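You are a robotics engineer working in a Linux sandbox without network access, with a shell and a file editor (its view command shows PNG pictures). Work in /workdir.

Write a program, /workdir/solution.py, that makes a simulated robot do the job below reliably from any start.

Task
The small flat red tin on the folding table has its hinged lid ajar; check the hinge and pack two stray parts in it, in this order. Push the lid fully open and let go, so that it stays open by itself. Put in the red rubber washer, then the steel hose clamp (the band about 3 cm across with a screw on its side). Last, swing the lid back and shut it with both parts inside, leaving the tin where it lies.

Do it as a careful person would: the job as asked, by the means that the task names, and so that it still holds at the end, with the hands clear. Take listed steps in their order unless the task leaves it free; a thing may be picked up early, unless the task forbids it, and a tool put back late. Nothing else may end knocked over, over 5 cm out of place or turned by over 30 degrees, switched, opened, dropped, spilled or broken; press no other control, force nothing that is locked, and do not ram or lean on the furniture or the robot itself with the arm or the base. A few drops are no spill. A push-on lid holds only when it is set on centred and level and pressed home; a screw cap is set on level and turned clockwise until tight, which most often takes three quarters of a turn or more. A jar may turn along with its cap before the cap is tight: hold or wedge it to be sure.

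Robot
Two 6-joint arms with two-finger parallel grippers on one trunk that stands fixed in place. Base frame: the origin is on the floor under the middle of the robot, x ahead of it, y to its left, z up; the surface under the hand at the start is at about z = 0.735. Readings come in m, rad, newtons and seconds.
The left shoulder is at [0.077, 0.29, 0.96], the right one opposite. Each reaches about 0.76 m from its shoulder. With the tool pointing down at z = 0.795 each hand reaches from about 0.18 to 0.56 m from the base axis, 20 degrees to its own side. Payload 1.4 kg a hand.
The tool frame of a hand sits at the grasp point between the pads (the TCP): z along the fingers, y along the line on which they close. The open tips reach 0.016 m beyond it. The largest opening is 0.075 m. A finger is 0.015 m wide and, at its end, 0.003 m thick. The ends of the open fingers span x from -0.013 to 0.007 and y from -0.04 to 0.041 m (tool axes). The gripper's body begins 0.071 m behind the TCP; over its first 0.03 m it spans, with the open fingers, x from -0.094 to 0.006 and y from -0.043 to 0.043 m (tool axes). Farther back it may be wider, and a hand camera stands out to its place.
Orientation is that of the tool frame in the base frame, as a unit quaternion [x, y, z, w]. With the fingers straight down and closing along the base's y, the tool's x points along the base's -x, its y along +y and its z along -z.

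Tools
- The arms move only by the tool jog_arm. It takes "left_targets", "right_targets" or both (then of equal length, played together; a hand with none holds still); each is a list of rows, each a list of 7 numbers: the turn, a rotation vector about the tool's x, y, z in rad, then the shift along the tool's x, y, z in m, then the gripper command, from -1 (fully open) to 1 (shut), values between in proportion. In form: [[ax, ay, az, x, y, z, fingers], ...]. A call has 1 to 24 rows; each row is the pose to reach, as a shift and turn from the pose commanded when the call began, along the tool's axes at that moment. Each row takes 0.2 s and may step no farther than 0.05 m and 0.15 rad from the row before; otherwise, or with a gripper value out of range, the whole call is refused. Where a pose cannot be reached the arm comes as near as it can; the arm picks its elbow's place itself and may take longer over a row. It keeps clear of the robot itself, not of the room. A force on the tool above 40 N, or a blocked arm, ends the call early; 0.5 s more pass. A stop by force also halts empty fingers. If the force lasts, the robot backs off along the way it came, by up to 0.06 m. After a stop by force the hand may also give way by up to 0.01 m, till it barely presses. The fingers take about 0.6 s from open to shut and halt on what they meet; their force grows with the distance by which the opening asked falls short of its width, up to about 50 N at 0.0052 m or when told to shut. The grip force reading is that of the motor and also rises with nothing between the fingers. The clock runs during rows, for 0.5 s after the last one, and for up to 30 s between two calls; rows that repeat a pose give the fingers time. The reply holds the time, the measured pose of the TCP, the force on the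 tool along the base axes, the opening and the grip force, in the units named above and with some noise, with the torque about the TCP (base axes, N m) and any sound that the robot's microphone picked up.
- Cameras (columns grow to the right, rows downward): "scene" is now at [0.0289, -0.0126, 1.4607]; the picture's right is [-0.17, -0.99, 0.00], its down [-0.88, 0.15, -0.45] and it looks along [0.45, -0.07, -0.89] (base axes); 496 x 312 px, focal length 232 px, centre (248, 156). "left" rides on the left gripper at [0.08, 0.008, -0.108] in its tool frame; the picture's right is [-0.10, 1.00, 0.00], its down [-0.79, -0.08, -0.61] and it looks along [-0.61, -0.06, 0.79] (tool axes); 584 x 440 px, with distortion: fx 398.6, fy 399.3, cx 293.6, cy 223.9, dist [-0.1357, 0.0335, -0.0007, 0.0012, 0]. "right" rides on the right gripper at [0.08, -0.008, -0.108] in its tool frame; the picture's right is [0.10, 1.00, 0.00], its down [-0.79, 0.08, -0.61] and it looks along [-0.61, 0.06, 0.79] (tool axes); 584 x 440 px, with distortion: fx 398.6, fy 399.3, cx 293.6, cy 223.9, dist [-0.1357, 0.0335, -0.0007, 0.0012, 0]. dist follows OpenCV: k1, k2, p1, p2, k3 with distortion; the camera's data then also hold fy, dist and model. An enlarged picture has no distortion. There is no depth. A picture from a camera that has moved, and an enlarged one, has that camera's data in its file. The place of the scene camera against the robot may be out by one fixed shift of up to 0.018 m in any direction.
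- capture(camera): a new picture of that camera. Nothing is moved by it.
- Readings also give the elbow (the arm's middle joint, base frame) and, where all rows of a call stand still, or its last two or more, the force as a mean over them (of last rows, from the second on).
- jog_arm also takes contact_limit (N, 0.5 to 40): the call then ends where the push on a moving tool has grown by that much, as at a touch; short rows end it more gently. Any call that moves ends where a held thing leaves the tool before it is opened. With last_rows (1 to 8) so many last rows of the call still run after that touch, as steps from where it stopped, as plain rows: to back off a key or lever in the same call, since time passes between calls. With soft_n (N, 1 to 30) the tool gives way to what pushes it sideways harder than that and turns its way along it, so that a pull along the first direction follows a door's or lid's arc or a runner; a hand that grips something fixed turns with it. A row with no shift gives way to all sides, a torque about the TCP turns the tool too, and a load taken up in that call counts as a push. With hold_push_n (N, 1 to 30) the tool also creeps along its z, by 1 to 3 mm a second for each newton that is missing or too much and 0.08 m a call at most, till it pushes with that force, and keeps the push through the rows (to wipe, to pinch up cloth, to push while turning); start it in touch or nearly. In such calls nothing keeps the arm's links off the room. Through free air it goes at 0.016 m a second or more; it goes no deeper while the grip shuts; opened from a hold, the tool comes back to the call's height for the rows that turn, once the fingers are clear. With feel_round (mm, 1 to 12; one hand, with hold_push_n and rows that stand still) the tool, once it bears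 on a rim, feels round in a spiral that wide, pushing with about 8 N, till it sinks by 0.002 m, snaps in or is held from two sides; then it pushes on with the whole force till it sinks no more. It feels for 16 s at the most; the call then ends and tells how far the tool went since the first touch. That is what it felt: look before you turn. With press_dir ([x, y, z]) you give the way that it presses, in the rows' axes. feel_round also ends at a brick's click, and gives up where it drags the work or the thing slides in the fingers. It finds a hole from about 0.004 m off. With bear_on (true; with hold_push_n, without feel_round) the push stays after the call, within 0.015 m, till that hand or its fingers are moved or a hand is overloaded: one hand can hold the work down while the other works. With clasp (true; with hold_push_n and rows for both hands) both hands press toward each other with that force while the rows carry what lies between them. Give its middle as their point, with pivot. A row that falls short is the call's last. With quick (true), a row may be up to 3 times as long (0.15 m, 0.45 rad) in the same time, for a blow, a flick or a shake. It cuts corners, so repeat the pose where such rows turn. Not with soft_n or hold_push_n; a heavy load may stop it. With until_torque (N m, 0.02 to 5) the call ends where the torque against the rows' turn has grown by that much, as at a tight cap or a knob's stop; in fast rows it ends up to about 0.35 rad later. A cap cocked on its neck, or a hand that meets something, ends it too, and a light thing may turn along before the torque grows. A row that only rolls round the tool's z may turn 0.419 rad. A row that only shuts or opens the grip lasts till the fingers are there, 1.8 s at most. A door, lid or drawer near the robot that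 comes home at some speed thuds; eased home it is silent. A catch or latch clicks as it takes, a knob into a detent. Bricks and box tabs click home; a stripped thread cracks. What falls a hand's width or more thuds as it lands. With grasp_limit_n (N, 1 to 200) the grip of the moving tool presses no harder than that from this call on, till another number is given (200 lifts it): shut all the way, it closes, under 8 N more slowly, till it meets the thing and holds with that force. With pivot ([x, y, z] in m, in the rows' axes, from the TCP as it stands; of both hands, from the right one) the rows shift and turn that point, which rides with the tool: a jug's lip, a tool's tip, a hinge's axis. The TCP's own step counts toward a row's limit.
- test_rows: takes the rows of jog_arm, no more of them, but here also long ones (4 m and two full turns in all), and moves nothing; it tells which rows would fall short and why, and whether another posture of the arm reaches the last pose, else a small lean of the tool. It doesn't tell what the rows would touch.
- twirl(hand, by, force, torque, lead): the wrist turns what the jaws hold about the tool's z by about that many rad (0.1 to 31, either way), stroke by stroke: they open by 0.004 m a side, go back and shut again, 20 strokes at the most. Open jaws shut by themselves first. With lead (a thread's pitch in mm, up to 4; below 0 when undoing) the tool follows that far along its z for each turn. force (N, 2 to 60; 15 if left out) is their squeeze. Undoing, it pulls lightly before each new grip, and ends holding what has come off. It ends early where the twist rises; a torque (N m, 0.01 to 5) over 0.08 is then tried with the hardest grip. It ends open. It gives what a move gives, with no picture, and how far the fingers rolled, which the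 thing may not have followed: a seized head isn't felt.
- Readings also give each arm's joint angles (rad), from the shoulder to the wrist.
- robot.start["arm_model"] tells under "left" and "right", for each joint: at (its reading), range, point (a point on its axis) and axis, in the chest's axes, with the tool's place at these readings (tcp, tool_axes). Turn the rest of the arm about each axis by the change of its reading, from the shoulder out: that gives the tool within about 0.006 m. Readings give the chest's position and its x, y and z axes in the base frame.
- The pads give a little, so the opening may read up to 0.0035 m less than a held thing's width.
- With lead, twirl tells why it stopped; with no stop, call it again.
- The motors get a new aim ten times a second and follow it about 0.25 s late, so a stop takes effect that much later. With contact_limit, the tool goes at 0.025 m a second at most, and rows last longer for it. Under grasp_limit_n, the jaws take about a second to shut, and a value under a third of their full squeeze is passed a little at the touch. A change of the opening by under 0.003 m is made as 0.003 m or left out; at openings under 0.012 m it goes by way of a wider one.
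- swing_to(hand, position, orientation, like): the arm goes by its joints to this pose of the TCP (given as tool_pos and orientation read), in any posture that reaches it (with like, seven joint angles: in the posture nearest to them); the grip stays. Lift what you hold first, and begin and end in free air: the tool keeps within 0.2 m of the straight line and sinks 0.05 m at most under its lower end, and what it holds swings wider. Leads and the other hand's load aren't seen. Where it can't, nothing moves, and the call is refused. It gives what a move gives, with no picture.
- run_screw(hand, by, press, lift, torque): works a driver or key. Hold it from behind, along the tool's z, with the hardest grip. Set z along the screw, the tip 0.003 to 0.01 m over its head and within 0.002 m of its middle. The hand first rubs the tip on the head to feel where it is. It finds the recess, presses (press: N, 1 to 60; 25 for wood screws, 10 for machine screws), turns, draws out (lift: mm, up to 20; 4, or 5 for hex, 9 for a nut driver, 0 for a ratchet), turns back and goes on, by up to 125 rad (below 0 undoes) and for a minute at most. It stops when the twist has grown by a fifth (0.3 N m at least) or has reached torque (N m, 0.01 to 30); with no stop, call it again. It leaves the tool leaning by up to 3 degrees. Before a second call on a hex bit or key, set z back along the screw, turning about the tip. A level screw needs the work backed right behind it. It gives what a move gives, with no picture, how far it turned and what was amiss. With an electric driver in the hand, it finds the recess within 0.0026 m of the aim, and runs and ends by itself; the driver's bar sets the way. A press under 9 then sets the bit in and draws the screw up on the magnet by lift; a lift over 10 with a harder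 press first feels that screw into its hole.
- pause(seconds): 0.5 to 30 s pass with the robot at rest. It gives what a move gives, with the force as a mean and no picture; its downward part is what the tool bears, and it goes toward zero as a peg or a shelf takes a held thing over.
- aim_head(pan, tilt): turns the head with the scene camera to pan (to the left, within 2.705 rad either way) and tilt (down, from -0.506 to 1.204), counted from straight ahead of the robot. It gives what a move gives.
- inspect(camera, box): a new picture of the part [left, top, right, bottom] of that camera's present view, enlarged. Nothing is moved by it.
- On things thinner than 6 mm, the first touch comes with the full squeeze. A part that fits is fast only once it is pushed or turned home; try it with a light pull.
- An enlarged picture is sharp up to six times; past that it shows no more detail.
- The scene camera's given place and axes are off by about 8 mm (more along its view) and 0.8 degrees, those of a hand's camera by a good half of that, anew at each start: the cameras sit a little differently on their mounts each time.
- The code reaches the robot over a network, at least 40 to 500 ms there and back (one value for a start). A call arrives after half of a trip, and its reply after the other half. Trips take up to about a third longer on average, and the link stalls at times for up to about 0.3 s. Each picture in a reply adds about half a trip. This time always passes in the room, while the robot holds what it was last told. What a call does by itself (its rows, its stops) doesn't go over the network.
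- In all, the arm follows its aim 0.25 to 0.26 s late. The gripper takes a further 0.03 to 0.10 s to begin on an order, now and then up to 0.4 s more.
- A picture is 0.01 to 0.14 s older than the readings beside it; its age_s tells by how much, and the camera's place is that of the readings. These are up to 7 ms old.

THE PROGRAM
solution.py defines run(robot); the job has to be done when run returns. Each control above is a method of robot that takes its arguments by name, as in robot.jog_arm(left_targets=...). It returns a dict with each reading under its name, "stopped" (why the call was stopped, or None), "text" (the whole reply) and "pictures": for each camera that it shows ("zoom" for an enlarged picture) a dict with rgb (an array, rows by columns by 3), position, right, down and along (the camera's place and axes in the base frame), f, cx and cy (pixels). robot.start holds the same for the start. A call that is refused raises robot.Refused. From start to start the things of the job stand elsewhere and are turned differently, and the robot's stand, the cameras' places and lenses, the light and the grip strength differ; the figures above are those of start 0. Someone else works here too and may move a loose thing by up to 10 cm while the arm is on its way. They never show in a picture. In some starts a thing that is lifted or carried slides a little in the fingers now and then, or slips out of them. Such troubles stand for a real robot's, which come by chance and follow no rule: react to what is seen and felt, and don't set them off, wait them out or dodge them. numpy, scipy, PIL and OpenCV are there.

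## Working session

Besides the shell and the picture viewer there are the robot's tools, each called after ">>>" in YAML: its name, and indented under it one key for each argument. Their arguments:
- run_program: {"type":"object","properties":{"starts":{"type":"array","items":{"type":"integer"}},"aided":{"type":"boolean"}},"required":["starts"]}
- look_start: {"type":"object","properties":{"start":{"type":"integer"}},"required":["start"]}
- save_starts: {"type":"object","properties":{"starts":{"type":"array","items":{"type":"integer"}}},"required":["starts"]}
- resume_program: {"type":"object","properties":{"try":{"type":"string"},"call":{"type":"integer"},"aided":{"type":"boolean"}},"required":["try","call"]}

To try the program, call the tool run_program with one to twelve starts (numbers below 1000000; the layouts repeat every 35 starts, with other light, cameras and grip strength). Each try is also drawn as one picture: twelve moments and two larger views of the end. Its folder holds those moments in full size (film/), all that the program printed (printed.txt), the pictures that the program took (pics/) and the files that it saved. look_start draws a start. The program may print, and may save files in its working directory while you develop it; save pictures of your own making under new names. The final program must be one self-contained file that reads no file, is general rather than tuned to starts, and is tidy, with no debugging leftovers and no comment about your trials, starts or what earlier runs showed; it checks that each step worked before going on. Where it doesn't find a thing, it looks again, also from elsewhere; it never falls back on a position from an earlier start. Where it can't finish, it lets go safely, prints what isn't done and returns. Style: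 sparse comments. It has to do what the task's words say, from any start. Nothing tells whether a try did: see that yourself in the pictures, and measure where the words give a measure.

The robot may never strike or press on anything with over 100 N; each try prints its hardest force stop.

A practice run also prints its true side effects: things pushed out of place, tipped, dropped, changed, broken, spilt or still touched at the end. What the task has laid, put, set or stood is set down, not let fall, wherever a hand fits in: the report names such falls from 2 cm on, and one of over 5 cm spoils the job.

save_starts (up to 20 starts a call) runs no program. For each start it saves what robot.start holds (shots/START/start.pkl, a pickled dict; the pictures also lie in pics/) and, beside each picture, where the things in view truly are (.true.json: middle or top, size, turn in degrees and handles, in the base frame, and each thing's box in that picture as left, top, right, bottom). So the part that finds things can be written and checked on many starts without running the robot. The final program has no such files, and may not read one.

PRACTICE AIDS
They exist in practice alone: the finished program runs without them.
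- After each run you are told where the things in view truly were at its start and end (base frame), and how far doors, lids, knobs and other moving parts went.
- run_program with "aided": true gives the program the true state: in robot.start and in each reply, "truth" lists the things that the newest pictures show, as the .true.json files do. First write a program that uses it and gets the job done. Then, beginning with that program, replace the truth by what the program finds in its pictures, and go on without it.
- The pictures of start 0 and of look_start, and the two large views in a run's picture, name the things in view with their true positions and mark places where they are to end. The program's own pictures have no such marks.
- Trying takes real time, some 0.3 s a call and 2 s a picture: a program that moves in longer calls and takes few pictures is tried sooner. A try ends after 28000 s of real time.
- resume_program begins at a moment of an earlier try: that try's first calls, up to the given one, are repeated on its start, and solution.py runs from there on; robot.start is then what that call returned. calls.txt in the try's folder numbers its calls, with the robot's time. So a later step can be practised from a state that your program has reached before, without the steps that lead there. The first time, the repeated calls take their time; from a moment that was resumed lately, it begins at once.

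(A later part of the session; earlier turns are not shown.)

```bash
cd /workdir; cat dev/src/01_geometry.py dev/src/02_model.py
```

```text
"""Open the small red tin, pack the washer and the hose clamp in it, and shut it.

The tin is lighter than its hinge is stiff, so one hand holds it down while the other pushes the lid.
The tin's known outline also serves to calibrate the arms and the cameras.
"""
from contextlib import suppress
from copy import deepcopy
from dataclasses import dataclass, replace
from itertools import product

import cv2
import numpy as np
from scipy.ndimage import distance_transform_edt, map_coordinates
from scipy.optimize import least_squares
from scipy.spatial.distance import cdist
from scipy.spatial.transform import Rotation

TABLE = 0.735
UP = np.array([0.0, 0.0, 1.0])
DOWN = np.diag([-1.0, 1.0, -1.0])
DEG = np.pi / 180
SIDES = {"left": -1, "right": 1}


class Failed(Exception):
    pass


def turn(vector):
    return Rotation.from_rotvec(np.reshape(vector, (-1, 3))).as_matrix().reshape(*np.shape(vector), 3)


def turn_of(matrix):
    return Rotation.from_matrix(matrix).as_rotvec()


def dot(a, b):
    return (a * b).sum(-1)


def norm(a):
    return np.linalg.norm(a, axis=-1)


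def placed(points, p, R):
    return points @ np.swapaxes(R, -1, -2) + np.asarray(p)[..., None, :]


# ---------------------------------------------------------------- arm and hand geometry

WRIST = np.array([-0.044, 0.0, -0.1663])
UPPER_ARM, FOREARM, CRANK, NECK = 0.264, 0.2523, 0.2402, 0.074
JOINT_LOW = np.array([-1.0, -1.45, 0.50, -1.48, 0.10, -2.0])
JOINT_HIGH = np.array([1.6, 1.95, 2.90, 1.48, 3.04, 2.0])
PARKED = np.array([-0.15, 0.0, 1.65, 1.4, 1.57, 0.0])
DECK_EDGE = np.array([0.14, 0.893])
TIP, WIDEST = 0.0157, 0.075
# x, y, depth behind the fingertips, radius
HAND_BALLS = np.array(
    [[-0.002, 0, 0.008, 0.009], [-0.002, 0, 0.026, 0.011], [-0.017, 0, 0.028, 0.011], [-0.008, 0, 0.052, 0.021],
     [-0.035, 0, 0.055, 0.021], *[[x, y, 0.088, 0.026] for x in (-0.012, -0.044, -0.076) for y in (-0.021, 0.021)],
     [-0.044, 0, 0.12, 0.034], [-0.044, 0, 0.15, 0.034], [-0.044, 0, 0.182, 0.036], [0.005, 0, 0.162, 0.016],
     [0.045, 0, 0.15, 0.016], [0.088, 0, 0.134, 0.025]]) * [1, 1, -1, 1] + [0, 0, TIP, 0]
BALL_RADII = np.r_[HAND_BALLS[:, 3], 0.052, 0.052, [0.042] * 4]


def shoulder(side):
    return np.array([0.06, -0.3 * side, 0.96])


def joints_for(side, p, R):
    w = p + R @ WRIST - shoulder(side)
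    azimuth = np.arctan2(w[..., 1], w[..., 0])
    out = np.stack([np.cos(azimuth), np.sin(azimuth), 0 * azimuth], -1)
    z = R[..., 2]
    pitch = np.arctan2(dot(z, out), z[..., 2]) % (2 * np.pi)
    sway = np.arcsin(np.clip(dot(z, np.cross(UP, out)), -1, 1))
    a, b = norm(w[..., :2]) - 0.02 - NECK * np.sin(pitch), w[..., 2] - NECK * np.cos(pitch)
    bend = np.arccos(np.clip((a * a + b * b - UPPER_ARM**2 - FOREARM**2) / (2 * UPPER_ARM * FOREARM), -1, 1))
    lift = np.arctan2(a, b) - np.arctan2(FOREARM * np.sin(bend), UPPER_ARM + FOREARM * np.cos(bend))
    unrolled = np.cos(pitch)[..., None] * out - np.sin(pitch)[..., None] * UP
    roll = np.arctan2(-dot(unrolled, R[..., 1]), dot(unrolled, R[..., 0]))
    return np.stack([side * azimuth, lift, bend + CRANK, pitch - lift - bend - CRANK,
                     np.pi / 2 - side * sway, side * roll], -1)


def links(side, q):
    """The tool's place and axes, and points along the arm from the wrist motor to the elbow."""
    azimuth = side * q[..., 0]
    out = np.stack([np.cos(azimuth), np.sin(azimuth), 0 * azimuth], -1)

    def along(angle):
        return np.sin(angle)[..., None] * out + np.cos(angle)[..., None] * UP

    pitch = q[..., 1] + q[..., 2] + q[..., 3]
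    elbow = shoulder(side) + 0.02 * out + UPPER_ARM * along(q[..., 1])
    knuckle = elbow + FOREARM * along(q[..., 1] + q[..., 2] - CRANK)
    wrist = knuckle + NECK * along(pitch)
    sway, roll = side * (np.pi / 2 - q[..., 4, None]), side * q[..., 5, None]
    z = np.cos(sway) * along(pitch) + np.sin(sway) * np.cross(UP, out)
    unrolled = along(pitch + np.pi / 2)
    x = np.cos(roll) * unrolled + np.sin(roll) * np.cross(z, unrolled)
    R = np.stack([x, np.cross(z, x), z], -1)
    chain = [wrist - 0.04 * unrolled] + [knuckle + (elbow - knuckle) * t for t in np.linspace(0, 1, 5)]
    return wrist - R @ WRIST, R, np.stack(chain, -2)


def arm_balls(p, R, chain):
    return np.concatenate([placed(HAND_BALLS[:, :3], p, R), chain], -2)


def joint_room(q):
    return np.minimum(q - JOINT_LOW, JOINT_HIGH - q).min(-1)


def finger_thickness(depth):
    return np.interp(depth, [0, 0.028, 0.068], [0.0028, 0.0077, 0.026])


def finger_points(opening, outside=True):
    """Points on the two fingers' outer or inner faces, by turns."""
    points = []
    for depth in np.r_[np.arange(0, 0.03, 0.003), np.arange(0.03, 0.08, 0.008)]:
        heel = np.interp(depth, [0, 0.052, 0.066], [-0.0042, -0.05, -0.092])
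        for x in np.linspace(0.0065, heel, 3 + int(depth / 0.012)):
            y = opening / 2 + outside * finger_thickness(depth)
            points += [[x, -y, TIP - depth], [x, y, TIP - depth]]
    return np.array(points)


def hand_shape(opening):
    """Points on the fingers and their rails, then balls for the motor and the camera, and all their radii."""
    rails = product(np.linspace(-0.094, 0.006, 7), np.linspace(-0.044, 0.044, 5), [TIP - 0.087, TIP - 0.105])
    points = np.vstack([finger_points(opening), list(rails)])
    return np.vstack([points, HAND_BALLS[11:, :3]]), np.r_[np.zeros(len(points)), HAND_BALLS[11:, 3]]


def leaning(settings):
    """Tool axes from rows that begin with the lean about x and y and the turn about the vertical."""
    return turn(settings[..., :3] * [1, 1, 0]) @ turn(settings[..., :3] * UP) @ DOWN


# ---------------------------------------------------------------- the tin
# Its frame: origin under its middle, x along the hinge, y toward the hinge.

TIN_HALF, TIN_HEIGHT, TIN_FLOOR, TIN_CORNER = np.array([0.060, 0.036]), 0.018, 0.004, 0.008
HINGE, LID_LENGTH, LID_INSIDE, LID_OUTSIDE = np.array([0.0, 0.037, 0.019]), 0.074, -0.005, 0.003
FULLY_OPEN = 130 * DEG
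BACK_OFF, LOOK_FROM, LEAD_IN = 0.06, 0.04, 0.012


def rounded_ring(half, inset, z):
    angle = (np.arange(4)[:, None] * np.pi / 2 + np.linspace(0, np.pi / 2, 5)).ravel()
    corner = np.repeat([[1, 1], [-1, 1], [-1, -1], [1, -1]], 5, 0) * (half - TIN_CORNER)
    return np.c_[corner + (TIN_CORNER - inset) * np.c_[np.cos(angle), np.sin(angle)], np.full(20, z)]


BODY_POINTS = np.vstack([rounded_ring(TIN_HALF, i, z) for i, z in [(0.0018, 0), (0, 0.0018), (0, TIN_HEIGHT)]])
LID_POINTS = np.vstack([rounded_ring(TIN_HALF + 0.0008, i, z)
                        for i, z in [(0, 0.0142), (0, 0.0197), (0.0007, 0.0213), (0.0023, 0.022)]])


def lid_axes(angle):
    """Rows: along the hinge, from the hinge to the free edge, out of the lid's top."""
    c, s = np.cos(angle), np.sin(angle)
    return np.array([[1, 0, 0], [0, -c, s], [0, s, c]])


def beyond_wall(points):
    d = np.abs(points[..., :2]) - TIN_HALF + TIN_CORNER
    return norm(np.maximum(d, 0)) + np.minimum(d.max(-1), 0) - TIN_CORNER


def wall_distance(points):
    return np.hypot(beyond_wall(points), np.maximum(points[..., 2] - TIN_HEIGHT, 0))


def lid_distance(points, first, last):
    """Distance to the space that the lid sweeps between two angles."""
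    x, y, z = np.moveaxis(points - HINGE, -1, 0)
    radius, angle = np.hypot(y, z), (np.arctan2(z, -y) + np.pi / 2) % (2 * np.pi) - np.pi / 2
    off = angle - np.clip(angle, min(first, last), max(first, last))
    r, n = radius * np.cos(off), radius * np.sin(off)
    return norm(np.maximum(np.stack([np.abs(x) - TIN_HALF[0] - 0.001, np.maximum(r - LID_LENGTH, -r),
                                     np.maximum(n - LID_OUTSIDE, LID_INSIDE - n)], -1), 0))


@dataclass
class Tin:
    x: float
    y: float
    yaw: float
    lid: float

    @property
    def origin(self):
        return np.array([self.x, self.y, TABLE])

    @property
    def axes(self):
        return turn(UP * self.yaw)

    def world(self, points):
        return points @ self.axes.T + self.origin

    def local(self, points):
        return (points - self.origin) @ self.axes

    def corners(self):
        return self.world(np.vstack([BODY_POINTS, (LID_POINTS - HINGE) @ turn([-self.lid, 0, 0]).T + HINGE]))


@dataclass
class Part:
    """A ring that lies flat. Its place is under its middle; facing is the direction of what sticks out of it."""
    name: str
    red: bool
    bore: float
    radius: float
    reach: float
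    height: float
    jaws: float
    place: np.ndarray = None
    facing: float = 0.0
    packed: bool = False

    def distance(self, points):
        x, y, z = np.moveaxis(points - self.place, -1, 0)
        return np.hypot(np.maximum(np.hypot(x, y) - self.reach, 0), np.maximum(z - self.height, 0))
# ---------------------------------------------------------------- pictures and calibration

@dataclass
class View:
    camera: str
    rgb: np.ndarray
    position: np.ndarray
    axes: np.ndarray
    lens: np.ndarray
    dist: np.ndarray
    hidden: np.ndarray = None

    @staticmethod
    def of(camera, picture):
        axes = Rotation.from_matrix(np.c_[picture["right"], picture["down"], picture["along"]]).as_matrix()
        lens = np.array([[picture["f"], 0, picture["cx"]], [0, picture.get("fy", picture["f"]), picture["cy"]], [0, 0, 1]])
        return View(camera, np.asarray(picture["rgb"]), np.array(picture["position"], float), axes, lens,
                    np.array(picture.get("dist", np.zeros(5)), float))

    def depth(self, points):
        return (points - self.position) @ self.axes[:, 2]

    def project(self, points):
        seen = (points - self.position) @ self.axes
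        x, y = np.moveaxis(np.clip(seen[..., :2] / np.maximum(seen[..., 2:], 1e-3), -1.6, 1.6), -1, 0)
        k1, k2, p1, p2, k3 = self.dist
        r = x * x + y * y
        gain = 1 + r * (k1 + r * (k2 + r * k3))
        bent = np.stack([x * gain + 2 * p1 * x * y + p2 * (r + 2 * x * x),
                         y * gain + 2 * p2 * x * y + p1 * (r + 2 * y * y)], -1)
        return bent * np.diag(self.lens)[:2] + self.lens[:2, 2]

    def on_plane(self, pixel, z):
        flat = cv2.undistortPoints(np.array([[pixel]], float), self.lens, self.dist).ravel()
        ray = self.axes @ np.r_[flat, 1]
        return self.position + ray * (z - self.position[2]) / min(ray[2], -0.05)

    def shows(self, pixels):
        return sample(~self.hidden * 1.0, pixels) > 0.99


def sample(image, pixels):
    return map_coordinates(image, [pixels[..., 1], pixels[..., 0]], order=1)


def balanced(rgb, blur):
    image = cv2.GaussianBlur(rgb.astype(np.float32), (0, 0), blur)
    some = image[::4, ::4].reshape(-1, 3)
    grey = some[(some.max(1) < 245) & (some.min(1) > 60) & (some.max(1) < 1.35 * some.min(1))]
    return image / np.median(grey / grey.mean(1)[:, None], 0) if len(grey) > 50 else image


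def redness(image):
    """Each pixel's red chroma, and from 0 to 1 whether it is red paint rather than a red glow in a shadow."""
    chroma = image[..., 0] - 2 * image[..., 1] + image[..., 2]
    share = chroma / (image[..., 0] + image[..., 1] + 12)
    return chroma, np.clip(np.minimum(10 * share - 0.5, np.maximum(10 * share - 2.4, chroma / 10 - 0.9)), 0, 1)


def fingertip_offset(view):
    """The shift of a hand camera (given in tool axes) that puts the open fingers where its picture shows them."""
    strokes = []
    for s in (-1, 1):
        y, edge = s * WIDEST / 2, [s * (WIDEST / 2 + finger_thickness(d)) for d in (0.002, 0.024)]
        strokes += [([0.0065, edge[0], TIP - 0.002], [0.0065, edge[1], TIP - 0.024], 14, [0, s, 0]),
                    ([0.0065, y + s * 0.0006, TIP], [0.0065, y + s * 0.0022, TIP], 3, UP),
                    ([0.0045, y, TIP], [-0.0032, y, TIP], 6, UP),
                    ([-0.0051, y, TIP - 0.001], [-0.0183, y, TIP - 0.016], 12, [-1, 0, 0])]
    points = np.vstack([np.linspace(a, b, n) for a, b, n, _ in strokes])
    pixels = view.project(points)
    tangent = view.project(points + np.vstack([[np.subtract(b, a) / 20] * n for a, b, n, _ in strokes])) - pixels
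    outward = view.project(points + np.vstack([[out] * n for *_, n, out in strokes]) * 0.001) - pixels
    normal = tangent[:, ::-1] * [1, -1] / norm(tangent)[:, None]
    normal *= np.sign(dot(outward, normal))[:, None]
    grey = cv2.GaussianBlur(view.rgb.astype(np.float32).mean(2), (0, 0), 0.7)
    tried = pixels + np.mgrid[-34:35, -34:35].reshape(2, -1).T[:, None]
    step = np.clip(np.log((sample(grey, tried + 2 * normal) + 15) / (sample(grey, tried - 2 * normal) + 15)), -0.3, 0.6)
    near = np.vstack([tried[step[:, half].sum(1).argmax(), half] for half in np.split(np.arange(len(points)), 2)])
    across = near[:, None] + normal[:, None] * np.linspace(-3, 3, 25)[:, None]
    slope = sample(grey, across + 0.6 * normal[:, None]) - sample(grey, across - 0.6 * normal[:, None])
    found, good = across[np.arange(len(points)), slope.argmax(1)], slope.max(1) > 8
    fit = least_squares(lambda shift: good * dot(view.project(points - shift) - found, normal), np.zeros(3),
                        loss="cauchy", f_scale=0.7, x_scale=0.001)
    return fit.x if (good & (np.abs(fit.fun) < 1)).mean() > 0.8 else None


def outline(view, tin):
    """Points on the tin's silhouette, as weights of its corners, and their outward normals in the picture."""
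    corners = view.project(tin.corners()).astype(np.float32)
    split = len(BODY_POINTS)
    hulls = [cv2.convexHull(corners[a:b], returnPoints=False)[:, 0] + a for a, b in [(0, split), (split, None)]]
    weights, normals = [], []
    for hull, other in (hulls, hulls[::-1]):
        ahead = np.roll(hull, -1)
        side = corners[ahead] - corners[hull]
        run = np.r_[0, np.cumsum(norm(side))]
        at = np.arange(0, run[-1], max(run[-1] / 110, 3))
        k = np.searchsorted(run, at, side="right") - 1
        share = ((at - run[k]) / norm(side[k]))[:, None]
        weight = np.eye(len(corners))[hull[k]] * (1 - share) + np.eye(len(corners))[ahead[k]] * share
        normal = side[k, ::-1] * [1, -1] / norm(side[k])[:, None]
        free = [all(cv2.pointPolygonTest(corners[other], tuple(map(float, p + out * n)), True) < most
                    for out, most in [(0, 0.0), (3, -2.0)]) for p, n in zip(weight @ corners, normal)]
        weights.append(weight[free])
        normals.append(normal[free])
    return np.vstack(weights), np.vstack(normals)


def red_edges(red, pixels, normals, reach):
    """Where red paint ends along each normal, and a weight: low where red bleeds into a dark shadow, 0 for no edge."""
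    offsets = np.arange(-reach - 3, reach + 6.1, 0.5)
    across = pixels[:, None] + normals[:, None] * offsets[:, None]
    chroma, paint = sample(red[0], across), sample(red[1], across)
    slope = chroma[:, 5:-13] - chroma[:, 7:-11]
    weight = (slope > 2.5) * (paint[:, 1:-17] > 0.6) * np.where(paint[:, 12:-6] < 0.4, 1, 0.3 * (paint[:, 18:] < 0.4))
    weight[:, 1:-1] *= (slope[:, 1:-1] >= slope[:, :-2]) & (slope[:, 1:-1] >= slope[:, 2:])
    i, j = np.arange(len(pixels)), (slope * weight**2)[:, 1:-1].argmax(1) + 1
    a, b, c = slope[i, j - 1], slope[i, j], slope[i, j + 1]
    between = (weight[i, j] > 0) * 0.25 * (a - c) / (a - 2 * b + c - 1e-6)
    return pixels + normals * (offsets[j + 6] + between)[:, None], weight[i, j]


def red_patches(view, red):
    """A third-size picture: 1 where red, 0 where not, in between where an arm hides the table."""
    patches = np.where(view.hidden, 0.4, red[1]).astype(np.float32)
    return cv2.resize(patches, None, fx=1 / 3, fy=1 / 3, interpolation=cv2.INTER_AREA)


def match_silhouette(view, patches, tin, reach):
    """How well the tin's silhouette covers red and is edged by other colours, and at what shift in pixels."""
    corners = (view.project(tin.corners()) - 1) / 3
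    low = corners.min(0).astype(int) - 5
    size = corners.max(0).astype(int) + 6 - low
    shape = np.zeros(size[::-1], np.float32)
    for part in np.split(np.int32((corners - low) * 16), [len(BODY_POINTS)]):
        cv2.fillConvexPoly(shape, cv2.convexHull(part), 1, shift=4)
    border = cv2.dilate(shape, np.ones((9, 9))) - shape
    reach = int(reach / 3)
    window = cv2.warpAffine(patches, np.c_[np.eye(2), reach - low], tuple(map(int, size + 2 * reach)), borderValue=0.4)
    score = cv2.matchTemplate(window, shape / shape.sum() - border / border.sum(), cv2.TM_CCORR)
    _, best, _, at = cv2.minMaxLoc(score)
    return best, (np.array(at) - reach) * 3.0


class Model:
    """A Kalman filter over the errors of both arms and the head camera, and the tin's pose."""
    # An arm: joint offsets, shift and turn of its shoulder, turn and shift of its camera.
    ARM_SPREAD = np.r_[np.array([0.3, 0.3, 0.6, 3.6, 3.0, 2.4]) * DEG, np.repeat([0.01, 0.7 * DEG, 0.4 * DEG, 0.004], 3)]
    SLOTS = {"left": np.arange(18), "right": np.arange(18, 36), "scene": np.arange(36, 42), "tin": np.arange(42, 46)}

    def __init__(self, start):
        self.forget()
        self.mounts = {}
        for name in SIDES:
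            view, (p, R) = View.of(name, start["pictures"][name]), read_pose(start, name)
            self.mounts[name] = R.T @ (view.position - p), R.T @ view.axes

    def forget(self):
        self.state = np.zeros(46)
        self.spread = np.diag(np.r_[self.ARM_SPREAD, self.ARM_SPREAD, [0.016] * 3, [0.8 * DEG] * 3, [1.0] * 4] ** 2)

    @property
    def tin(self):
        return Tin(*self.state[self.SLOTS["tin"]])

    def doubt_tin(self, shift, yaw, lid):
        self.spread[self.SLOTS["tin"], self.SLOTS["tin"]] += np.array([shift, shift, yaw, lid]) ** 2

    def true_links(self, name, q, state=None):
        errors, base = (self.state if state is None else state)[self.SLOTS[name]], shoulder(SIDES[name])
        p, R, chain = links(SIDES[name], q + errors[:6])
        tilt, shift = turn(errors[9:12]), base + errors[6:9]
        return (p - base) @ tilt.T + shift, tilt @ R, (chain - base) @ tilt.T + shift

    def joints(self, name, p, R):
        errors, base = self.state[self.SLOTS[name]], shoulder(SIDES[name])
        tilt = turn(errors[9:12])
        return joints_for(SIDES[name], (p - base - errors[6:9]) @ tilt + base, tilt.T @ R) - errors[:6]

    def balls(self, name, q):
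        return arm_balls(*self.true_links(name, q))

    def corrected(self, view, state=None):
        errors = (self.state if state is None else state)[self.SLOTS[view.camera]]
        if view.camera == "scene":
            return replace(view, position=view.position + errors[:3], axes=view.axes @ turn(errors[3:]))
        place, axes = self.mounts[view.camera]
        R = view.axes @ axes.T
        p, R, _ = self.true_links(view.camera, joints_for(SIDES[view.camera], view.position - R @ place, R), state)
        twist = turn(errors[12:15])
        return replace(view, position=p + R @ (TIP * UP + twist @ (place + errors[15:] - TIP * UP)), axes=R @ twist @ axes)

    def learn_mount(self, views):
        name = views[0].camera
        place, axes = self.mounts[name]
        offset = fingertip_offset(replace(views[0], position=place, axes=axes, rgb=np.max([v.rgb for v in views], 0)))
        if offset is not None:
            slots = self.SLOTS[name][15:]
            gain = self.spread[:, slots] @ np.linalg.inv(self.spread[np.ix_(slots, slots)] + np.eye(3) * 0.0007**2)
            self.state = self.state + gain @ (offset - self.state[slots])
            self.spread = self.spread - gain @ self.spread[slots]
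        return offset is not None

    def fit(self, view, red, guess, shift):
        """Fit the tin's outline, starting from a guess shifted in the picture: share matched, state, spread."""
        slack = np.repeat([0.003 * norm(self.corrected(view).position - guess.origin), 0.15 * DEG], 3)
        prior = np.r_[self.state, np.zeros(6)]
        prior[self.SLOTS["tin"][2]] += 2 * np.pi * round((guess.yaw - self.tin.yaw) / (2 * np.pi))
        stiffness = np.diag(np.r_[np.zeros(46), slack**-2])
        stiffness[:46, :46] = np.linalg.inv(self.spread)
        x = prior.copy()
        x[self.SLOTS["tin"]] = guess.x, guess.y, guess.yaw, guess.lid
        free = np.r_[self.SLOTS[view.camera], self.SLOTS["tin"], 46:52]

        def setting(x):
            seen = self.corrected(view, x)
            seen = replace(seen, position=seen.position + x[46:49], axes=seen.axes @ turn(x[49:]))
            return seen, Tin(*x[self.SLOTS["tin"]])

        def pixels_at(x):
            seen, tin = setting(x)
            return seen.project(weights @ tin.corners())

        for reach in (0, 14, 10, 7, 5, 3, 3):
            weights, normals = outline(*setting(x))
            pixels = pixels_at(x)
            found, good = red_edges(red, pixels, normals, reach) if reach else (pixels + shift, 1)
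            shown = view.shows(found + 3 * normals) & view.shows(found - 3 * normals)
            if shown.sum() < 40:
                return 0.0, None, None
            slopes = np.zeros((len(pixels), 52))
            slopes[:, free] = np.array([dot(pixels_at(x + step) - pixels, normals) for step in np.eye(52)[free] * 1e-5]).T / 1e-5
            miss, step = dot(found - pixels, normals), np.zeros(52)
            for scale in (2.0, 1.0, 0.5, 0.25):
                left = miss - slopes @ step
                trust = good * shown / (1 + (left / max(scale * reach, 0.7)) ** 2) if reach else shown / 50
                information = stiffness + slopes.T @ (slopes * trust[:, None])
                step = np.linalg.solve(information, slopes.T @ (trust * miss) - stiffness @ (x - prior))
            x = x + step
        matched = ((good > 0) & (good * (miss - slopes @ step) ** 2 < 1.5))[shown].mean()
        plausible = (x - prior) @ stiffness @ (x - prior) < 45
        return matched * plausible, x[:46], np.linalg.inv(information)[:46, :46]

    def accept(self, view, red, guesses):
        """Take the best fit, if it is good enough, and give the share that it matched. A shut tin looks alike both ways round."""
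        fits = [(*self.fit(view, red, guess, shift), np.cos(guess.yaw - self.tin.yaw)) for guess, shift in guesses]
        matched, state, spread, _ = max(fits, key=lambda fit: fit[0] + 0.02 * fit[3], default=(0.0,) * 4)
        if matched < 0.6:
            return 0.0
        self.state, self.spread = np.r_[state[:-1], np.clip(state[-1], 0, FULLY_OPEN)], spread
        return matched

    def track_tin(self, view):
        """Update from a picture of the tin near where it is believed to be."""
        seen, red, tin = self.corrected(view), redness(balanced(view.rgb, 0.8)), self.tin
        patches, doubt = red_patches(view, red), 2 * np.sqrt(self.spread[-1, -1])
        lids = [tin.lid] + [lid for lid in np.arange(0, 131, 10) * DEG if abs(lid - tin.lid) < doubt]
        matches = [(*match_silhouette(seen, patches, replace(tin, lid=lid), 110), lid) for lid in lids]
        matches.sort(key=lambda match: -match[0])
        return self.accept(view, red, [(replace(tin, lid=lid), shift) for _, shift, lid in matches[:2]])

    def search_tin(self, view, lids):
        """Try every red patch of the right size as the tin, turned any way."""
        seen, red = self.corrected(view), redness(balanced(view.rgb, 0.8))
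        patches = red_patches(view, red)
        thick = cv2.morphologyEx(np.uint8(patches > 0.6), cv2.MORPH_OPEN, np.ones((3, 3), np.uint8))
        _, _, boxes, middles = cv2.connectedComponentsWithStats(thick)
        matches = []
        for box, middle in zip(boxes[1:], middles[1:] * 3 + 1):
            spot = seen.on_plane(middle, TABLE + 0.025)
            scale = seen.lens[0, 0] / seen.depth(spot)
            if box[4] * 9 / scale**2 < 0.002 or norm(spot[:2]) > 0.7:
                continue
            for yaw, lid in product(np.arange(0, 360, 10) * DEG, lids):
                score, shift = match_silhouette(seen, patches, Tin(*spot[:2], yaw, lid), 0.08 * scale)
                matches.append((score, Tin(*seen.on_plane(middle + shift, spot[2])[:2], yaw, lid)))
        guesses = []
        for _, tin in sorted(matches, key=lambda match: -match[0]):
            if len(guesses) < 6 and all(norm(tin.corners() - other.corners()).max() > 0.035 for other, _ in guesses):
                guesses.append((tin, np.zeros(2)))
        before = self.spread.copy()
        self.doubt_tin(1.0, 4.0, 1.0)
        matched = self.accept(view, red, guesses)
        if not matched:
            self.spread = before
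        return matched
```

```bash
cd /workdir; cat dev/src/03_parts.py dev/src/04_arm.py
```

```text
# ---------------------------------------------------------------- finding the parts

CELL = 0.0005


def overhead(view, points):
    """The picture as it falls on a grid of points, and where it shows them."""
    pixels = view.project(points).astype(np.float32)
    shown = cv2.remap(np.uint8(~view.hidden), pixels, None, cv2.INTER_NEAREST) > 0
    return cv2.remap(balanced(view.rgb, 0.6), pixels, None, cv2.INTER_LINEAR, borderMode=cv2.BORDER_REPLICATE), shown


def level_grid(middle, half, cell):
    steps = np.arange(-round(half / cell), round(half / cell) + 1) * cell
    return middle + np.stack(np.meshgrid(steps, steps, [0.0], indexing="ij"), -1)[:, :, 0]


def edge_field(image):
    """Edge normals as complex numbers of twice their angle, of near unit size in light and shadow alike."""
    dx, dy = np.gradient(np.log(cv2.GaussianBlur(image, (0, 0), 0.8) + 20), axis=(0, 1))
    slope = dx + 1j * dy
    return (slope**2).sum(-1) / ((np.abs(slope) ** 2).sum(-1) + 0.02**2)


def edge_match(field, points, normals):
    """For each middle, how well edges run through these points (complex, in metres) across these normals."""
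    kernel = np.zeros((101, 101), complex)
    cells = np.round(np.array([points.real, points.imag]) / CELL).astype(int) + 50
    np.add.at(kernel, tuple(np.clip(cells, 0, 100)), normals**2 / len(points))
    return cv2.filter2D(field.real, -1, kernel.real.astype(np.float32)) + cv2.filter2D(field.imag, -1, kernel.imag.astype(np.float32))


def ring_map(view, part, middle, half):
    """How much each point round the middle looks like the part lying there: grid, score, edges."""
    grid = level_grid(middle + part.height * UP, half, CELL)
    image, shown = overhead(view, grid)
    field = edge_field(image) * shown
    eye = view.position - middle
    foot, ring = part.height * complex(*eye[:2]) / eye[2], np.exp(2j * np.pi * np.arange(120) / 120)
    near = ring[(ring / foot).real > 0.2 / abs(foot)]
    far = ring[np.abs(part.bore * ring + foot) < part.bore - 0.001]
    arcs = [(0, part.radius, ring), (0, part.bore, ring[::2]), (foot, part.radius, near[::2]), (foot, part.bore, far[::2])]
    score = edge_match(field, np.concatenate([at + r * arc for at, r, arc in arcs]), np.concatenate([arc for *_, arc in arcs]))
    if part.red:
        distance = norm(level_grid(np.zeros(3), part.radius, CELL))
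        face = np.float32(np.abs(distance - (part.radius + part.bore) / 2) < (part.radius - part.bore) / 3)
        score *= cv2.filter2D(redness(image)[1], -1, face / face.sum())
    return grid, score, field


def housing_match(field, part, at):
    """How plainly a screw housing sticks out of the ring at this cell, and which way."""
    side, across = np.linspace(part.radius + 0.001, part.reach - 0.0015, 10), np.linspace(-0.006, 0.006, 14)
    points = np.r_[side + 0.0068j, side - 0.0068j, part.reach - 0.0012 + 1j * across]
    turns = np.exp(1j * np.arange(0, 360, 5) * DEG)[:, None]
    cells = turns * points / CELL + complex(*at)
    found = map_coordinates(field, [cells.real, cells.imag], order=1)
    score = (found / (turns * np.repeat([1j, 1], [20, 14])) ** 2).real.mean(1)
    return score.max(), np.angle(turns[score.argmax(), 0])


def sightings(view, part, middle, half):
    """The likeliest places of the part in a calibrated view, as (score, place, facing), the best first."""
    grid, score, _ = ring_map(view, part, middle, half + 0.02)
    peaks = np.argwhere((score == cv2.dilate(score, np.ones((21, 21)))) & (score > 0.15))
    found = []
    for peak in sorted(peaks, key=lambda peak: -score[tuple(peak)])[:8]:
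        close, fine, field = ring_map(view, part, grid[tuple(peak)] - part.height * UP, 0.034)
        at = np.array(np.unravel_index(fine[52:-52, 52:-52].argmax(), (len(fine) - 104,) * 2)) + 52
        housing, facing = housing_match(field, part, at) if part.reach > part.radius else (fine[tuple(at)], 0.0)
        found.append((0.65 * fine[tuple(at)] + 0.35 * housing, close[tuple(at)] - part.height * UP, facing))
    return sorted(found, key=lambda sighting: -sighting[0])


class Ground:
    """A map of the table within reach: where it is bare, and how high other things on it may stand."""
    CELL = 0.002
    GRID = level_grid(np.array([0.45, 0.0, TABLE]), 0.45, CELL)

    def __init__(self):
        self.colours = np.full(self.GRID.shape, np.nan)
        self.eye = self.levels = self.clutter = self.bare = None

    def add(self, view, tin):
        hidden, hull = np.uint8(view.hidden), cv2.convexHull(np.int32(view.project(tin.corners())))
        cv2.polylines(cv2.fillConvexPoly(hidden, hull, 1), [hull], True, 1, 7)
        image, shown = overhead(replace(view, hidden=hidden > 0), self.GRID)
        self.colours[shown], self.eye = image[shown], view.position

    def smoothed(self, mask, gaps, specks):
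        """The mask with gaps up to one width filled, and then without specks up to another."""
        for operation, width in [(cv2.MORPH_CLOSE, gaps), (cv2.MORPH_OPEN, specks)]:
            disc = cv2.getStructuringElement(cv2.MORPH_ELLIPSE, (int(width / self.CELL) | 1,) * 2)
            mask = cv2.morphologyEx(np.uint8(mask), operation, disc)
        return mask

    def classify(self, parts=()):
        seen = np.isfinite(self.colours[..., 0])
        colours = np.nan_to_num(self.colours) + 1
        light = colours.mean(-1) / np.percentile(colours.mean(-1)[seen], 85)
        tint = 1 - colours.min(-1) / colours.max(-1)
        bare = seen & (light > 0.55) & (tint < 0.25)
        for part in parts:
            under = norm(self.GRID - part.place) < part.reach + 0.008
            seen, bare = seen & ~under, bare | under
        # Shadows on the table are warm in tone and never quite black.
        cold = colours[..., 0] < 1.07 * colours[..., 2]
        dark = cv2.medianBlur(np.uint8(seen & ((light < 0.15) | (light < 0.42) & cold)), 3)
        things = dark | cv2.medianBlur(np.uint8(seen & (tint > 0.55) & (colours.max(-1) > 70)), 3)
        wide, boxes = self.beyond(self.smoothed(things, 0.03, 0.04)), self.beyond(self.smoothed(dark, 0.08, 0.04))
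        # A box's rim stands nearer to the camera than its picture falls on the table.
        rims = self.at(boxes, self.eye + (self.GRID - self.eye) / (1 - 0.05 / (self.eye[2] - TABLE))) - 0.005
        self.levels = [(0.012, self.beyond(self.smoothed(things, 0.01, 0))), (0.05, np.min([wide, boxes, rims], 0))]
        self.clutter = np.min([wide, boxes, self.beyond(self.smoothed(things, 0.024, 0.028))], 0)
        self.bare = -self.beyond(self.smoothed(bare, 0.01, 0))

    def beyond(self, mask):
        return self.CELL * (distance_transform_edt(mask == 0) - distance_transform_edt(mask))

    def at(self, field, points):
        cells = np.moveaxis((np.atleast_2d(points) - self.GRID[0, 0])[..., :2] / self.CELL, -1, 0)
        return map_coordinates(field, cells, order=1, mode="nearest").reshape(np.shape(points)[:-1])

    def clearance(self, points):
        gaps = [np.array([self.at(field, points), points[..., 2] - TABLE - height]) for height, field in self.levels]
        return np.min([np.hypot(*np.maximum(gap, 0)) + np.minimum(gap.max(0), 0) for gap in gaps], 0)
# ---------------------------------------------------------------- moving the arms

def read_pose(reply, name):
    return np.array(reply[name + "_tool_pos"]), Rotation.from_quat(reply[name + "_orientation"]).as_matrix()


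class Arm:
    """Moves one arm through true poses, leading each joint by what its friction holds back."""
    FRICTION = np.array([0.003, 0.011, 0.007, 0.005, 0.004, 0.004])
    STIFFNESS = np.array([80, 80, 80, 10, 10, 10])

    def __init__(self, robot, model, name):
        self.robot, self.model, self.name, self.side = robot, model, name, SIDES[name]
        self.read(robot.start)
        self.command, self.grip, self.engaged = self.q, -1.0, False

    def read(self, reply):
        self.q = joints_for(self.side, *read_pose(reply, self.name))
        self.opening = reply[self.name + "_grip_width"]

    @property
    def pose(self):
        return self.model.true_links(self.name, self.q)[:2]

    def joints(self, p, R):
        return self.model.joints(self.name, p, R)

    def jog(self, rows, **options):
        reply = self.robot.jog_arm(**{self.name + "_targets": np.asarray(rows, float).tolist()}, **options)
        self.read(reply)
        return reply

    def follow(self, path, pressing=False, **options):
        """Go through rows of joint readings. When pressing, the command may stay beyond what the tool touches."""
        lead, commands = self.command - self.q, []
        for step, q in zip(np.diff(np.vstack([self.q, path]), axis=0), path):
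            lead = np.clip(lead + 6 * step, -self.FRICTION, self.FRICTION)
            commands.append(q + lead)
        for first in range(0, len(commands), 24):
            p0, R0, _ = links(self.side, self.command)
            chunk = np.array(commands[first:first + 24])
            p, R, _ = links(self.side, chunk)
            reply = self.jog(np.c_[turn_of(R0.T @ R), (p - p0) @ R0, np.full(len(chunk), self.grip)], **options)
            strayed = not pressing and norm(links(self.side, self.q)[0] - p[-1]) > 0.025
            if reply["stopped"] or strayed or "out of reach" in reply["text"]:
                self.command = self.q
                raise Failed(f"the {self.name} arm did not get through ({reply['stopped'] or 'it fell short'})")
            self.command = chunk[-1]
        if not pressing:
            self.command = self.q + np.clip(self.command - self.q, -self.FRICTION, self.FRICTION)

    def line(self, p, R, step, start=None):
        p0, R0 = start or self.pose
        angle = turn_of(R0.T @ R)
        count = int(max(norm(p - p0) / step, norm(angle) / 0.09)) + 1
        share = np.arange(1, count + 1)[:, None] / count
        return self.joints(p0 + share * (p - p0), R0 @ turn(share * angle))

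    def glide(self, p, R, step=0.015, **options):
        self.follow(self.line(p, R, step), **options)

    def settle(self, p, R, within=0.0012):
        for _ in range(4):
            if norm(self.pose[0] - p) < within:
                return
            self.glide(p, R, 0.01)
        if norm(self.pose[0] - p) > 0.005:
            raise Failed(f"the {self.name} hand did not get to its place")

    def loaded(self, q, force):
        """The command that bears down with this force at a posture, so that the soft joints don't creep sideways."""
        p, R, _ = links(self.side, q + np.vstack([np.zeros(6), np.eye(6) * 1e-4]))
        tip = (p + TIP * R[..., 2])[:, 2]
        return q - force * (tip[1:] - tip[0]) / 1e-4 / self.STIFFNESS

    def press(self, p, R, force):
        path = self.line(p, R, 0.004)
        load = np.linspace(path[-1], self.loaded(path[-1], force), int(2 * force) + 1)[1:]
        self.follow(np.vstack([path, load]), pressing=True)

    def line_up(self, p, R, opening):
        """Swing to where the hand can go straight in to a pose."""
        self.set_opening(opening)
        self.travel(self.joints(p - BACK_OFF * R[:, 2], R))

    def go_in(self, p, R):
        self.engaged = True
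        self.glide(p, R, 0.012)
        self.settle(p, R)

    def back_off(self, lift=0.0):
        p, R = self.pose
        self.engaged = False
        if lift:
            self.glide(p + lift * UP, R, 0.005)
        self.glide(p + lift * UP - BACK_OFF * R[:, 2], R, 0.012)

    def raised(self, q, height):
        """The posture, as straight above this one as can be, that has the whole hand that high over the table."""
        steps = [[0, lift, bend, -lift - bend, 0, 0] for lift, bend in product(np.arange(-30, 6) * 0.04, np.arange(-30, 16) * 0.04)]
        options = np.vstack([q, np.clip(q + steps, JOINT_LOW + 0.02, JOINT_HIGH - 0.02)])
        balls = self.model.balls(self.name, options)
        lacking = np.maximum(TABLE + height - (balls[..., 2] - BALL_RADII).min(-1), 0)
        return options[np.argmin(20 * lacking + norm(balls[:, 0, :2] - balls[0, 0, :2]) + 0.04 * norm(options - q))]

    def route(self, start, stops):
        path = [start]
        for stop in stops:
            p, R, _ = links(self.side, np.linspace(path[-1], stop, 20))
            turned = norm(turn_of(np.swapaxes(R[:-1], 1, 2) @ R[1:]))
            count = int(19 * max(norm(np.diff(p, axis=0)).max() / 0.03, turned.max() / 0.11)) + 1
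            if np.abs(stop - path[-1]).max() > 1e-6:
                path += list(np.linspace(path[-1], stop, count + 1)[1:])
        return np.array(path[1:] or path)

    def travel(self, q, height=0.13):
        """Swing by the joints to a posture, keeping over whatever stands on the table."""
        if np.abs(q - self.q).max() < 0.03:
            return
        if min(q[0], self.q[0]) < 0.2:
            height = max(height, 0.23)
        first, last = self.raised(self.q, height), self.raised(q, height)
        self.follow(self.route(self.q, [first, self.raised((first + last) / 2, height), last, q]))
        if np.abs(q - self.q).max() > 0.1:
            raise Failed(f"the {self.name} arm did not reach its posture")

    def set_opening(self, opening, **options):
        self.grip = float(np.clip(1 - 2 * opening / WIDEST, -1, 1))
        return self.jog([[0, 0, 0, 0, 0, 0, self.grip]] * 3, **options)
```

```bash
cd /workdir; cat dev/src/05_plan.py
```

```text
# ---------------------------------------------------------------- planning

def shortfall(value, least, wanted):
    """A cost that is 0 from the wanted value up, 1 at the least, and steep under it."""
    lack = np.maximum(wanted - value, 0) / (wanted - least)
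    return lack**2 + 30 * np.maximum(lack - 1, 0)


def awkwardness(name, q):
    """The cost of a run of postures for coming near a joint's end or the robot's own deck, and for a strong lean."""
    p, R, chain = links(SIDES[name], q)
    deck = norm(np.maximum(arm_balls(p, R, chain)[..., ::2] - DECK_EDGE, 0)) - BALL_RADII
    return (shortfall(joint_room(q).min(0), 0.03, 0.2) + shortfall(deck.min((0, -1)), 0.035, 0.05)
            + shortfall(-R[..., 2, 2].max(0), 0.53, 0.77))


def lid_contact(shape, angle, opening, radius, x):
    """Where (in the tin's frame) a hand of this turned shape touches the lid, and how slanted that contact is."""
    axes, sign = lid_axes(angle), 1 if opening else -1
    along, out, up = np.moveaxis(shape @ axes.T, -1, 0)

    def offset(radius, x):
        over = (out + radius < LID_LENGTH) & (out + radius > 0) & (np.abs(along + x) < TIN_HALF[0])
        face = np.where(out + radius > LID_LENGTH - 0.004, LID_INSIDE, 0.002) if opening else LID_OUTSIDE
        return sign * np.where(over, sign * (face - up), 0.1).min(-1, keepdims=True)

    slant = np.hypot((offset(radius - 0.002, x) - offset(radius + 0.008, x)) / 0.01,
                     (offset(radius, x - 0.005) - offset(radius, x + 0.005)) / 0.01)
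    return HINGE + x * axes[0] + radius * axes[1] + offset(radius, x) * axes[2], slant[..., 0]


class LidPlan:
    """Searches for a way to push the lid to an angle with one hand while, if need be, the other holds the tin down.

    A push is a row of lean, turn, place along the hinge, and the share of the lid's turn that the hand follows.
    A hold is a row of lean, turn, and the fingertips' place on the tin.
    """
    POINTS, RADII = hand_shape(0.0)
    EDGES = np.vstack([np.linspace([a, s * 0.0028, 0], end, count) for a, b in [(0.0065, 0.0065), (-0.0042, -0.0306)]
                       for s in (-1, 1) for end, count in [([b, s * 0.0085, -0.03], 32), ([0.0011, s * 0.0028, 0], 6),
                                                           ([a, 0, 0], 3)]])
    PUSHES = np.array([[-0.9, -0.9, -7, -0.045, 0.0], [0.9, 0.9, 7, 0.045, 0.6]])
    HOLDS = np.array([[-0.9, -0.9, -7, -0.062, -0.038], [0.9, 0.9, 7, 0.062, 0.0]])

    def __init__(self, model, ground, contents, last, random):
        self.model, self.ground, self.contents, self.random = model, ground, contents, random
        self.first, self.last, self.opening = model.tin.lid, last, last > model.tin.lid

    def shape(self, R):
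        return placed(self.POINTS - TIP * UP, np.zeros(3), self.model.tin.axes.T @ R)

    def headroom(self, points):
        """How far a hand stays from the table and from what stands round the tin."""
        free = np.minimum(self.ground.clearance(self.model.tin.world(points)), points[..., 2] - 0.015) - self.RADII
        return np.where(beyond_wall(points) + self.RADII > 0.008, free, 1.0).min(-1)

    def touching(self, push, angle, gap=0.0):
        """The tool's pose when the fingers touch the lid at this angle, or are a gap short of it; and the slant."""
        tin = self.model.tin
        R = turn(tin.axes[:, 0] * push[..., 4:] * ((self.first + self.last) / 2 - angle)) @ leaning(push)
        radii = ([45, 72, 105], [0.057, 0.062, 0.059]) if self.opening else ([40, 100], [0.052, 0.059])
        tip, slant = lid_contact(self.shape(R)[..., self.RADII == 0, :], angle, self.opening,
                                 np.interp(angle / DEG, *radii), push[..., 3:4])
        return tin.world(tip + lid_axes(angle)[2] * (-gap if self.opening else gap)) - TIP * R[..., 2], R, slant

    def resting(self, hold):
        """The tool's pose when the fingers are lowered onto the tin, and how slanted that contact is."""
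        tin, R, spot = self.model.tin, leaning(hold), hold[..., [3, 4, 4]] * [1, 1, 0]
        edges = placed(self.EDGES, spot, tin.axes.T @ R)

        def height(x, y):
            on_rim = np.abs(beyond_wall(edges + [x, y, 0]) + 0.0006) < 0.0008
            return (np.where(on_rim, TIN_HEIGHT, TIN_FLOOR) - edges[..., 2]).max(-1)

        z = height(0, 0)
        slant = np.max([np.abs(height(*step) - z) / 0.003 for step in [(0.003, 0), (-0.003, 0), (0, 0.003), (0, -0.003)]], 0)
        return tin.world(spot + z[..., None] * UP) - TIP * R[..., 2], R, slant

    def rate_holds(self, name, holds):
        tin = self.model.tin
        p, R, slant = self.resting(holds)
        p = np.array([p, p + 0.01 * UP - 0.035 * R[..., 2], p + 0.01 * UP - BACK_OFF * R[..., 2]])
        points, q = tin.local(placed(self.POINTS, p[:2], R)), self.model.joints(name, p, R)
        last = self.last if self.opening else self.last - 6 * DEG
        lid = (lid_distance(points, self.first, last) - self.RADII).min((0, 2))
        cost = (1.7 * shortfall(-slant, -0.75, 0) + (points[0, :, 0, 2] > 0.011) + shortfall(lid, 0.004, 0.012)
                + shortfall(self.headroom(points[0]), 0.0, 0.012) + awkwardness(name, q))
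        for part in self.contents:
            cost += shortfall(norm(points[0] - tin.local(part.place)).min(-1) - part.reach, 0.003, 0.01)
        return cost, q[0]

    def rate_pushes(self, name, pushes):
        angles = np.r_[self.first, np.linspace(self.first, self.last, 4)]
        poses = [self.touching(pushes, angle, gap) for angle, gap in zip(angles, [LEAD_IN, 0, 0, 0, 0])]
        p, R, slants = map(np.array, zip(*poses))
        points, bulky = self.model.tin.local(placed(self.POINTS, p, R)), self.RADII > 0
        backed = self.model.joints(name, p[[0, -1]] - BACK_OFF * R[[0, -1], ..., 2], R[[0, -1]])
        q = np.vstack([self.model.joints(name, p, R), backed])
        bulk = np.min([(lid_distance(at[:, bulky], angle, angle) - self.RADII[bulky]).min(-1)
                       for at, angle in zip(points, angles)], 0)
        cost = (slants.max(0) ** 2 + shortfall(bulk, 0.005, 0.015) + awkwardness(name, q)
                + shortfall(self.headroom(points).min(0), 0.0, 0.015) + 0.3 * (pushes[:, 3] / 0.044) ** 2 + pushes[:, 4] ** 2
                + shortfall((wall_distance(points) - self.RADII).min((0, 2)), 0.002, 0.003))
        lifted = backed + 0.25 * np.array([0, -1, 0, 1, 0, 0])
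        return cost, np.swapaxes(np.vstack([q[[0, 2, 3, 4]], lifted]), 0, 1)

    def some(self, name, bounds, rate):
        """The better ones of many random rows that the arm can take up."""
        rows = self.random.uniform(*bounds, (12000, 5))
        rows = rows[joint_room(self.model.joints(name, self.model.tin.origin + 0.04 * UP, leaning(rows))) > -0.15][:2500]
        return rows[np.argsort(rate(name, rows)[0])[:250]] if len(rows) else bounds

    def varied(self, rows, bounds, scale):
        steps = self.random.normal(0, scale, (12, *rows.shape)) * np.minimum(bounds[1] - bounds[0], 3)
        return np.clip(np.vstack([rows, *(rows + steps * self.random.uniform(0, 1, steps.shape))]), *bounds)

    def alone(self, name):
        pushes = self.some(name, self.PUSHES, self.rate_pushes)
        for scale in (0.1, 0.05, 0.02):
            pushes = self.varied(pushes[:12], self.PUSHES, scale)
            cost = self.rate_pushes(name, pushes)[0]
            pushes = pushes[cost.argsort()]
        return cost.min(), name, pushes[0], None, None

    def together(self, pusher, holder):
        pushes, holds = self.some(pusher, self.PUSHES, self.rate_pushes), self.some(holder, self.HOLDS, self.rate_holds)
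        for scale in (0.15, 0.12, 0.1, 0.08, 0.06, 0.04, 0.03, 0.02):
            push_cost, moving = self.rate_pushes(pusher, pushes)
            hold_cost, still = self.rate_holds(holder, holds)
            moving = arm_balls(*links(SIDES[pusher], moving)).reshape(-1, 3)
            gaps = [((cdist(balls, moving) - BALL_RADII[:, None]).min(0).reshape(len(pushes), -1, len(BALL_RADII))
                     - BALL_RADII).min((1, 2)) for balls in arm_balls(*links(SIDES[holder], still))]
            cost = (hold_cost[:, None] + push_cost + 2 * shortfall(np.array(gaps), 0.016, 0.045)
                    + ((holds[:, 3:4] - pushes[:, 3]) / 0.06) ** 2)
            best = cost.min(1).argsort()[:10]
            holds = self.varied(holds[best], self.HOLDS, scale)
            pushes = self.varied(pushes[cost.argmin(1)[best]], self.PUSHES, scale)
        return cost.min(), pusher, pushes[0], holder, holds[0]

    def best(self):
        if self.opening or self.last > 0:
            return min(self.together("left", "right"), self.together("right", "left"), key=lambda plan: plan[0])
        return min(map(self.alone, SIDES), key=lambda plan: plan[0])


class CarryPlan:
    """Chooses a hand, its axes and a low way to take a part to one of some spots. The jaws close level."""
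    LEANS, YAWS = np.meshgrid(np.arange(-40, 41, 10) * DEG, np.arange(0, 360, 10) * DEG, indexing="ij")
    AXES = turn(YAWS[..., None] * UP) @ turn(LEANS[..., None] * [0, 1, 0]) @ DOWN
    PAD = np.array([[x, 0, TIP - depth] for depth in np.arange(0, 0.016, 0.001)
                    for x in np.arange(0.0065, -0.0047 - 0.88 * depth, -0.001)])

    def __init__(self, model, ground, part, others):
        self.model, self.ground, self.part, self.others = model, ground, part, others
        self.points, self.radii = hand_shape(part.jaws)

    def grasping(self, spot, R):
        """The tool's place with the fingertips down on the surface and the pads' middles on a part at this spot."""
        pad = placed(self.PAD, np.zeros(3), R)
        lowest = pad[..., 2].min(-1, keepdims=True)
        touching = pad[..., 2:] < lowest[..., None] + self.part.height
        return spot - np.concatenate([(pad[..., :2] * touching).sum(-2) / touching.sum(-2), lowest], -1)

    def clearance(self, points, radii):
        tin = self.model.tin
        local = tin.local(points)
        free = [self.ground.clearance(points), wall_distance(local), lid_distance(local, tin.lid, tin.lid),
                np.where(radii > 0, local[..., 2] - 0.02, 1), *(other.distance(points) for other in self.others)]
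        return (np.min(free, 0) - radii).min(-1)

    def rate(self, name, spot):
        R = self.AXES
        p = self.grasping(spot, R)
        p = np.array([p, p - 0.025 * R[..., 2], p - BACK_OFF * R[..., 2], p + 0.03 * UP])
        q = self.model.joints(name, p, R)
        cost = awkwardness(name, q) + 0.5 * (self.LEANS / 0.7) ** 2
        near = cost < 10
        cost[near] += shortfall(self.clearance(placed(self.points, p[:, near], R[near]), self.radii).min(0), 0.002, 0.012)
        return cost, q[0, ..., 5]

    def rate_pick(self, name):
        tin, part = self.model.tin, self.part
        cost, roll = self.rate(name, part.place)
        eye = self.grasping(part.place, self.AXES) + self.AXES @ (self.model.mounts[name][0] - LOOK_FROM * UP)
        sight = lid_distance(tin.local(np.linspace(part.place, eye, 20)), tin.lid, tin.lid).min(0)
        askew = np.sin(self.YAWS - part.facing) ** 2 * (part.reach > part.radius)
        return cost + 2 * np.clip(1 - sight / 0.015, 0, 1) + 2 * askew, roll

    def best(self, spots, jitter):
        """The cost, the hand, its axes at the part, and its pose at the chosen one of these (spot, cost) pairs."""
        options = []
        for name in SIDES:
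            pick, roll = self.rate_pick(name)
            for spot, extra in spots:
                put, last_roll = self.rate(name, spot)
                put += sum(shortfall(other.distance(spot) - self.part.reach, 0.002, 0.012) for other in self.others)
                cost = extra + (pick + jitter)[:, :, None] + put[:, None] + 0.3 * (roll[:, :, None] - last_roll[:, None]) ** 2
                lean, first, last = np.unravel_index(cost.argmin(), cost.shape)
                R, last_R = self.AXES[lean, [first, last]]
                options.append((cost.min(), name, R, (self.grasping(spot, last_R), last_R), spot))
        options = [(cost + self.way(name, (self.grasping(self.part.place, R), R), end)[0], name, R, end, spot)
                   for cost, name, R, end, spot in sorted(options, key=lambda option: option[0])[:5]]
        return min(options, key=lambda option: option[0])

    def way(self, name, start, end):
        """Postures from one pose to above the other: straight, or round an end of the tin, and as low as is safe."""
        tin, (first, R), (last, last_R) = self.model.tin, start, end
        a, b = tin.local(first), tin.local(last)
        options = []
        for x, lift in product([None, -0.115, 0.115, -0.14, 0.14], [0.03, 0.045, 0.065, 0.1]):
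            detour = [] if x is None else [[x, a[1], a[2]], [x, b[1], b[2]]]
            corners = np.vstack([first, tin.world(np.array([a, *detour, b])) + lift * UP])
            legs = [np.linspace(p, q, int(norm(q - p) / 0.012) + 2)[1:] for p, q in zip(corners, corners[1:])]
            angle = turn_of(last_R @ R.T)
            level = np.vstack(legs[1:])
            count = max(len(level), int(norm(angle) / 0.08))
            level = level[np.linspace(0, len(level) - 1, count).round().astype(int)]
            share = np.r_[np.zeros(len(legs[0])), np.linspace(0, 1, count)]
            p, axes = np.vstack([legs[0], level]), turn(share[:, None] * angle) @ R
            q = self.model.joints(name, p, axes)
            free = self.clearance(placed(self.points, p, axes), self.radii)[len(legs[0]):]
            options.append((shortfall(free.min(), 0.004, 0.011) + 0.5 * awkwardness(name, q) + 15 * lift + 0.01 * count, q))
        return min(options, key=lambda option: option[0])
```

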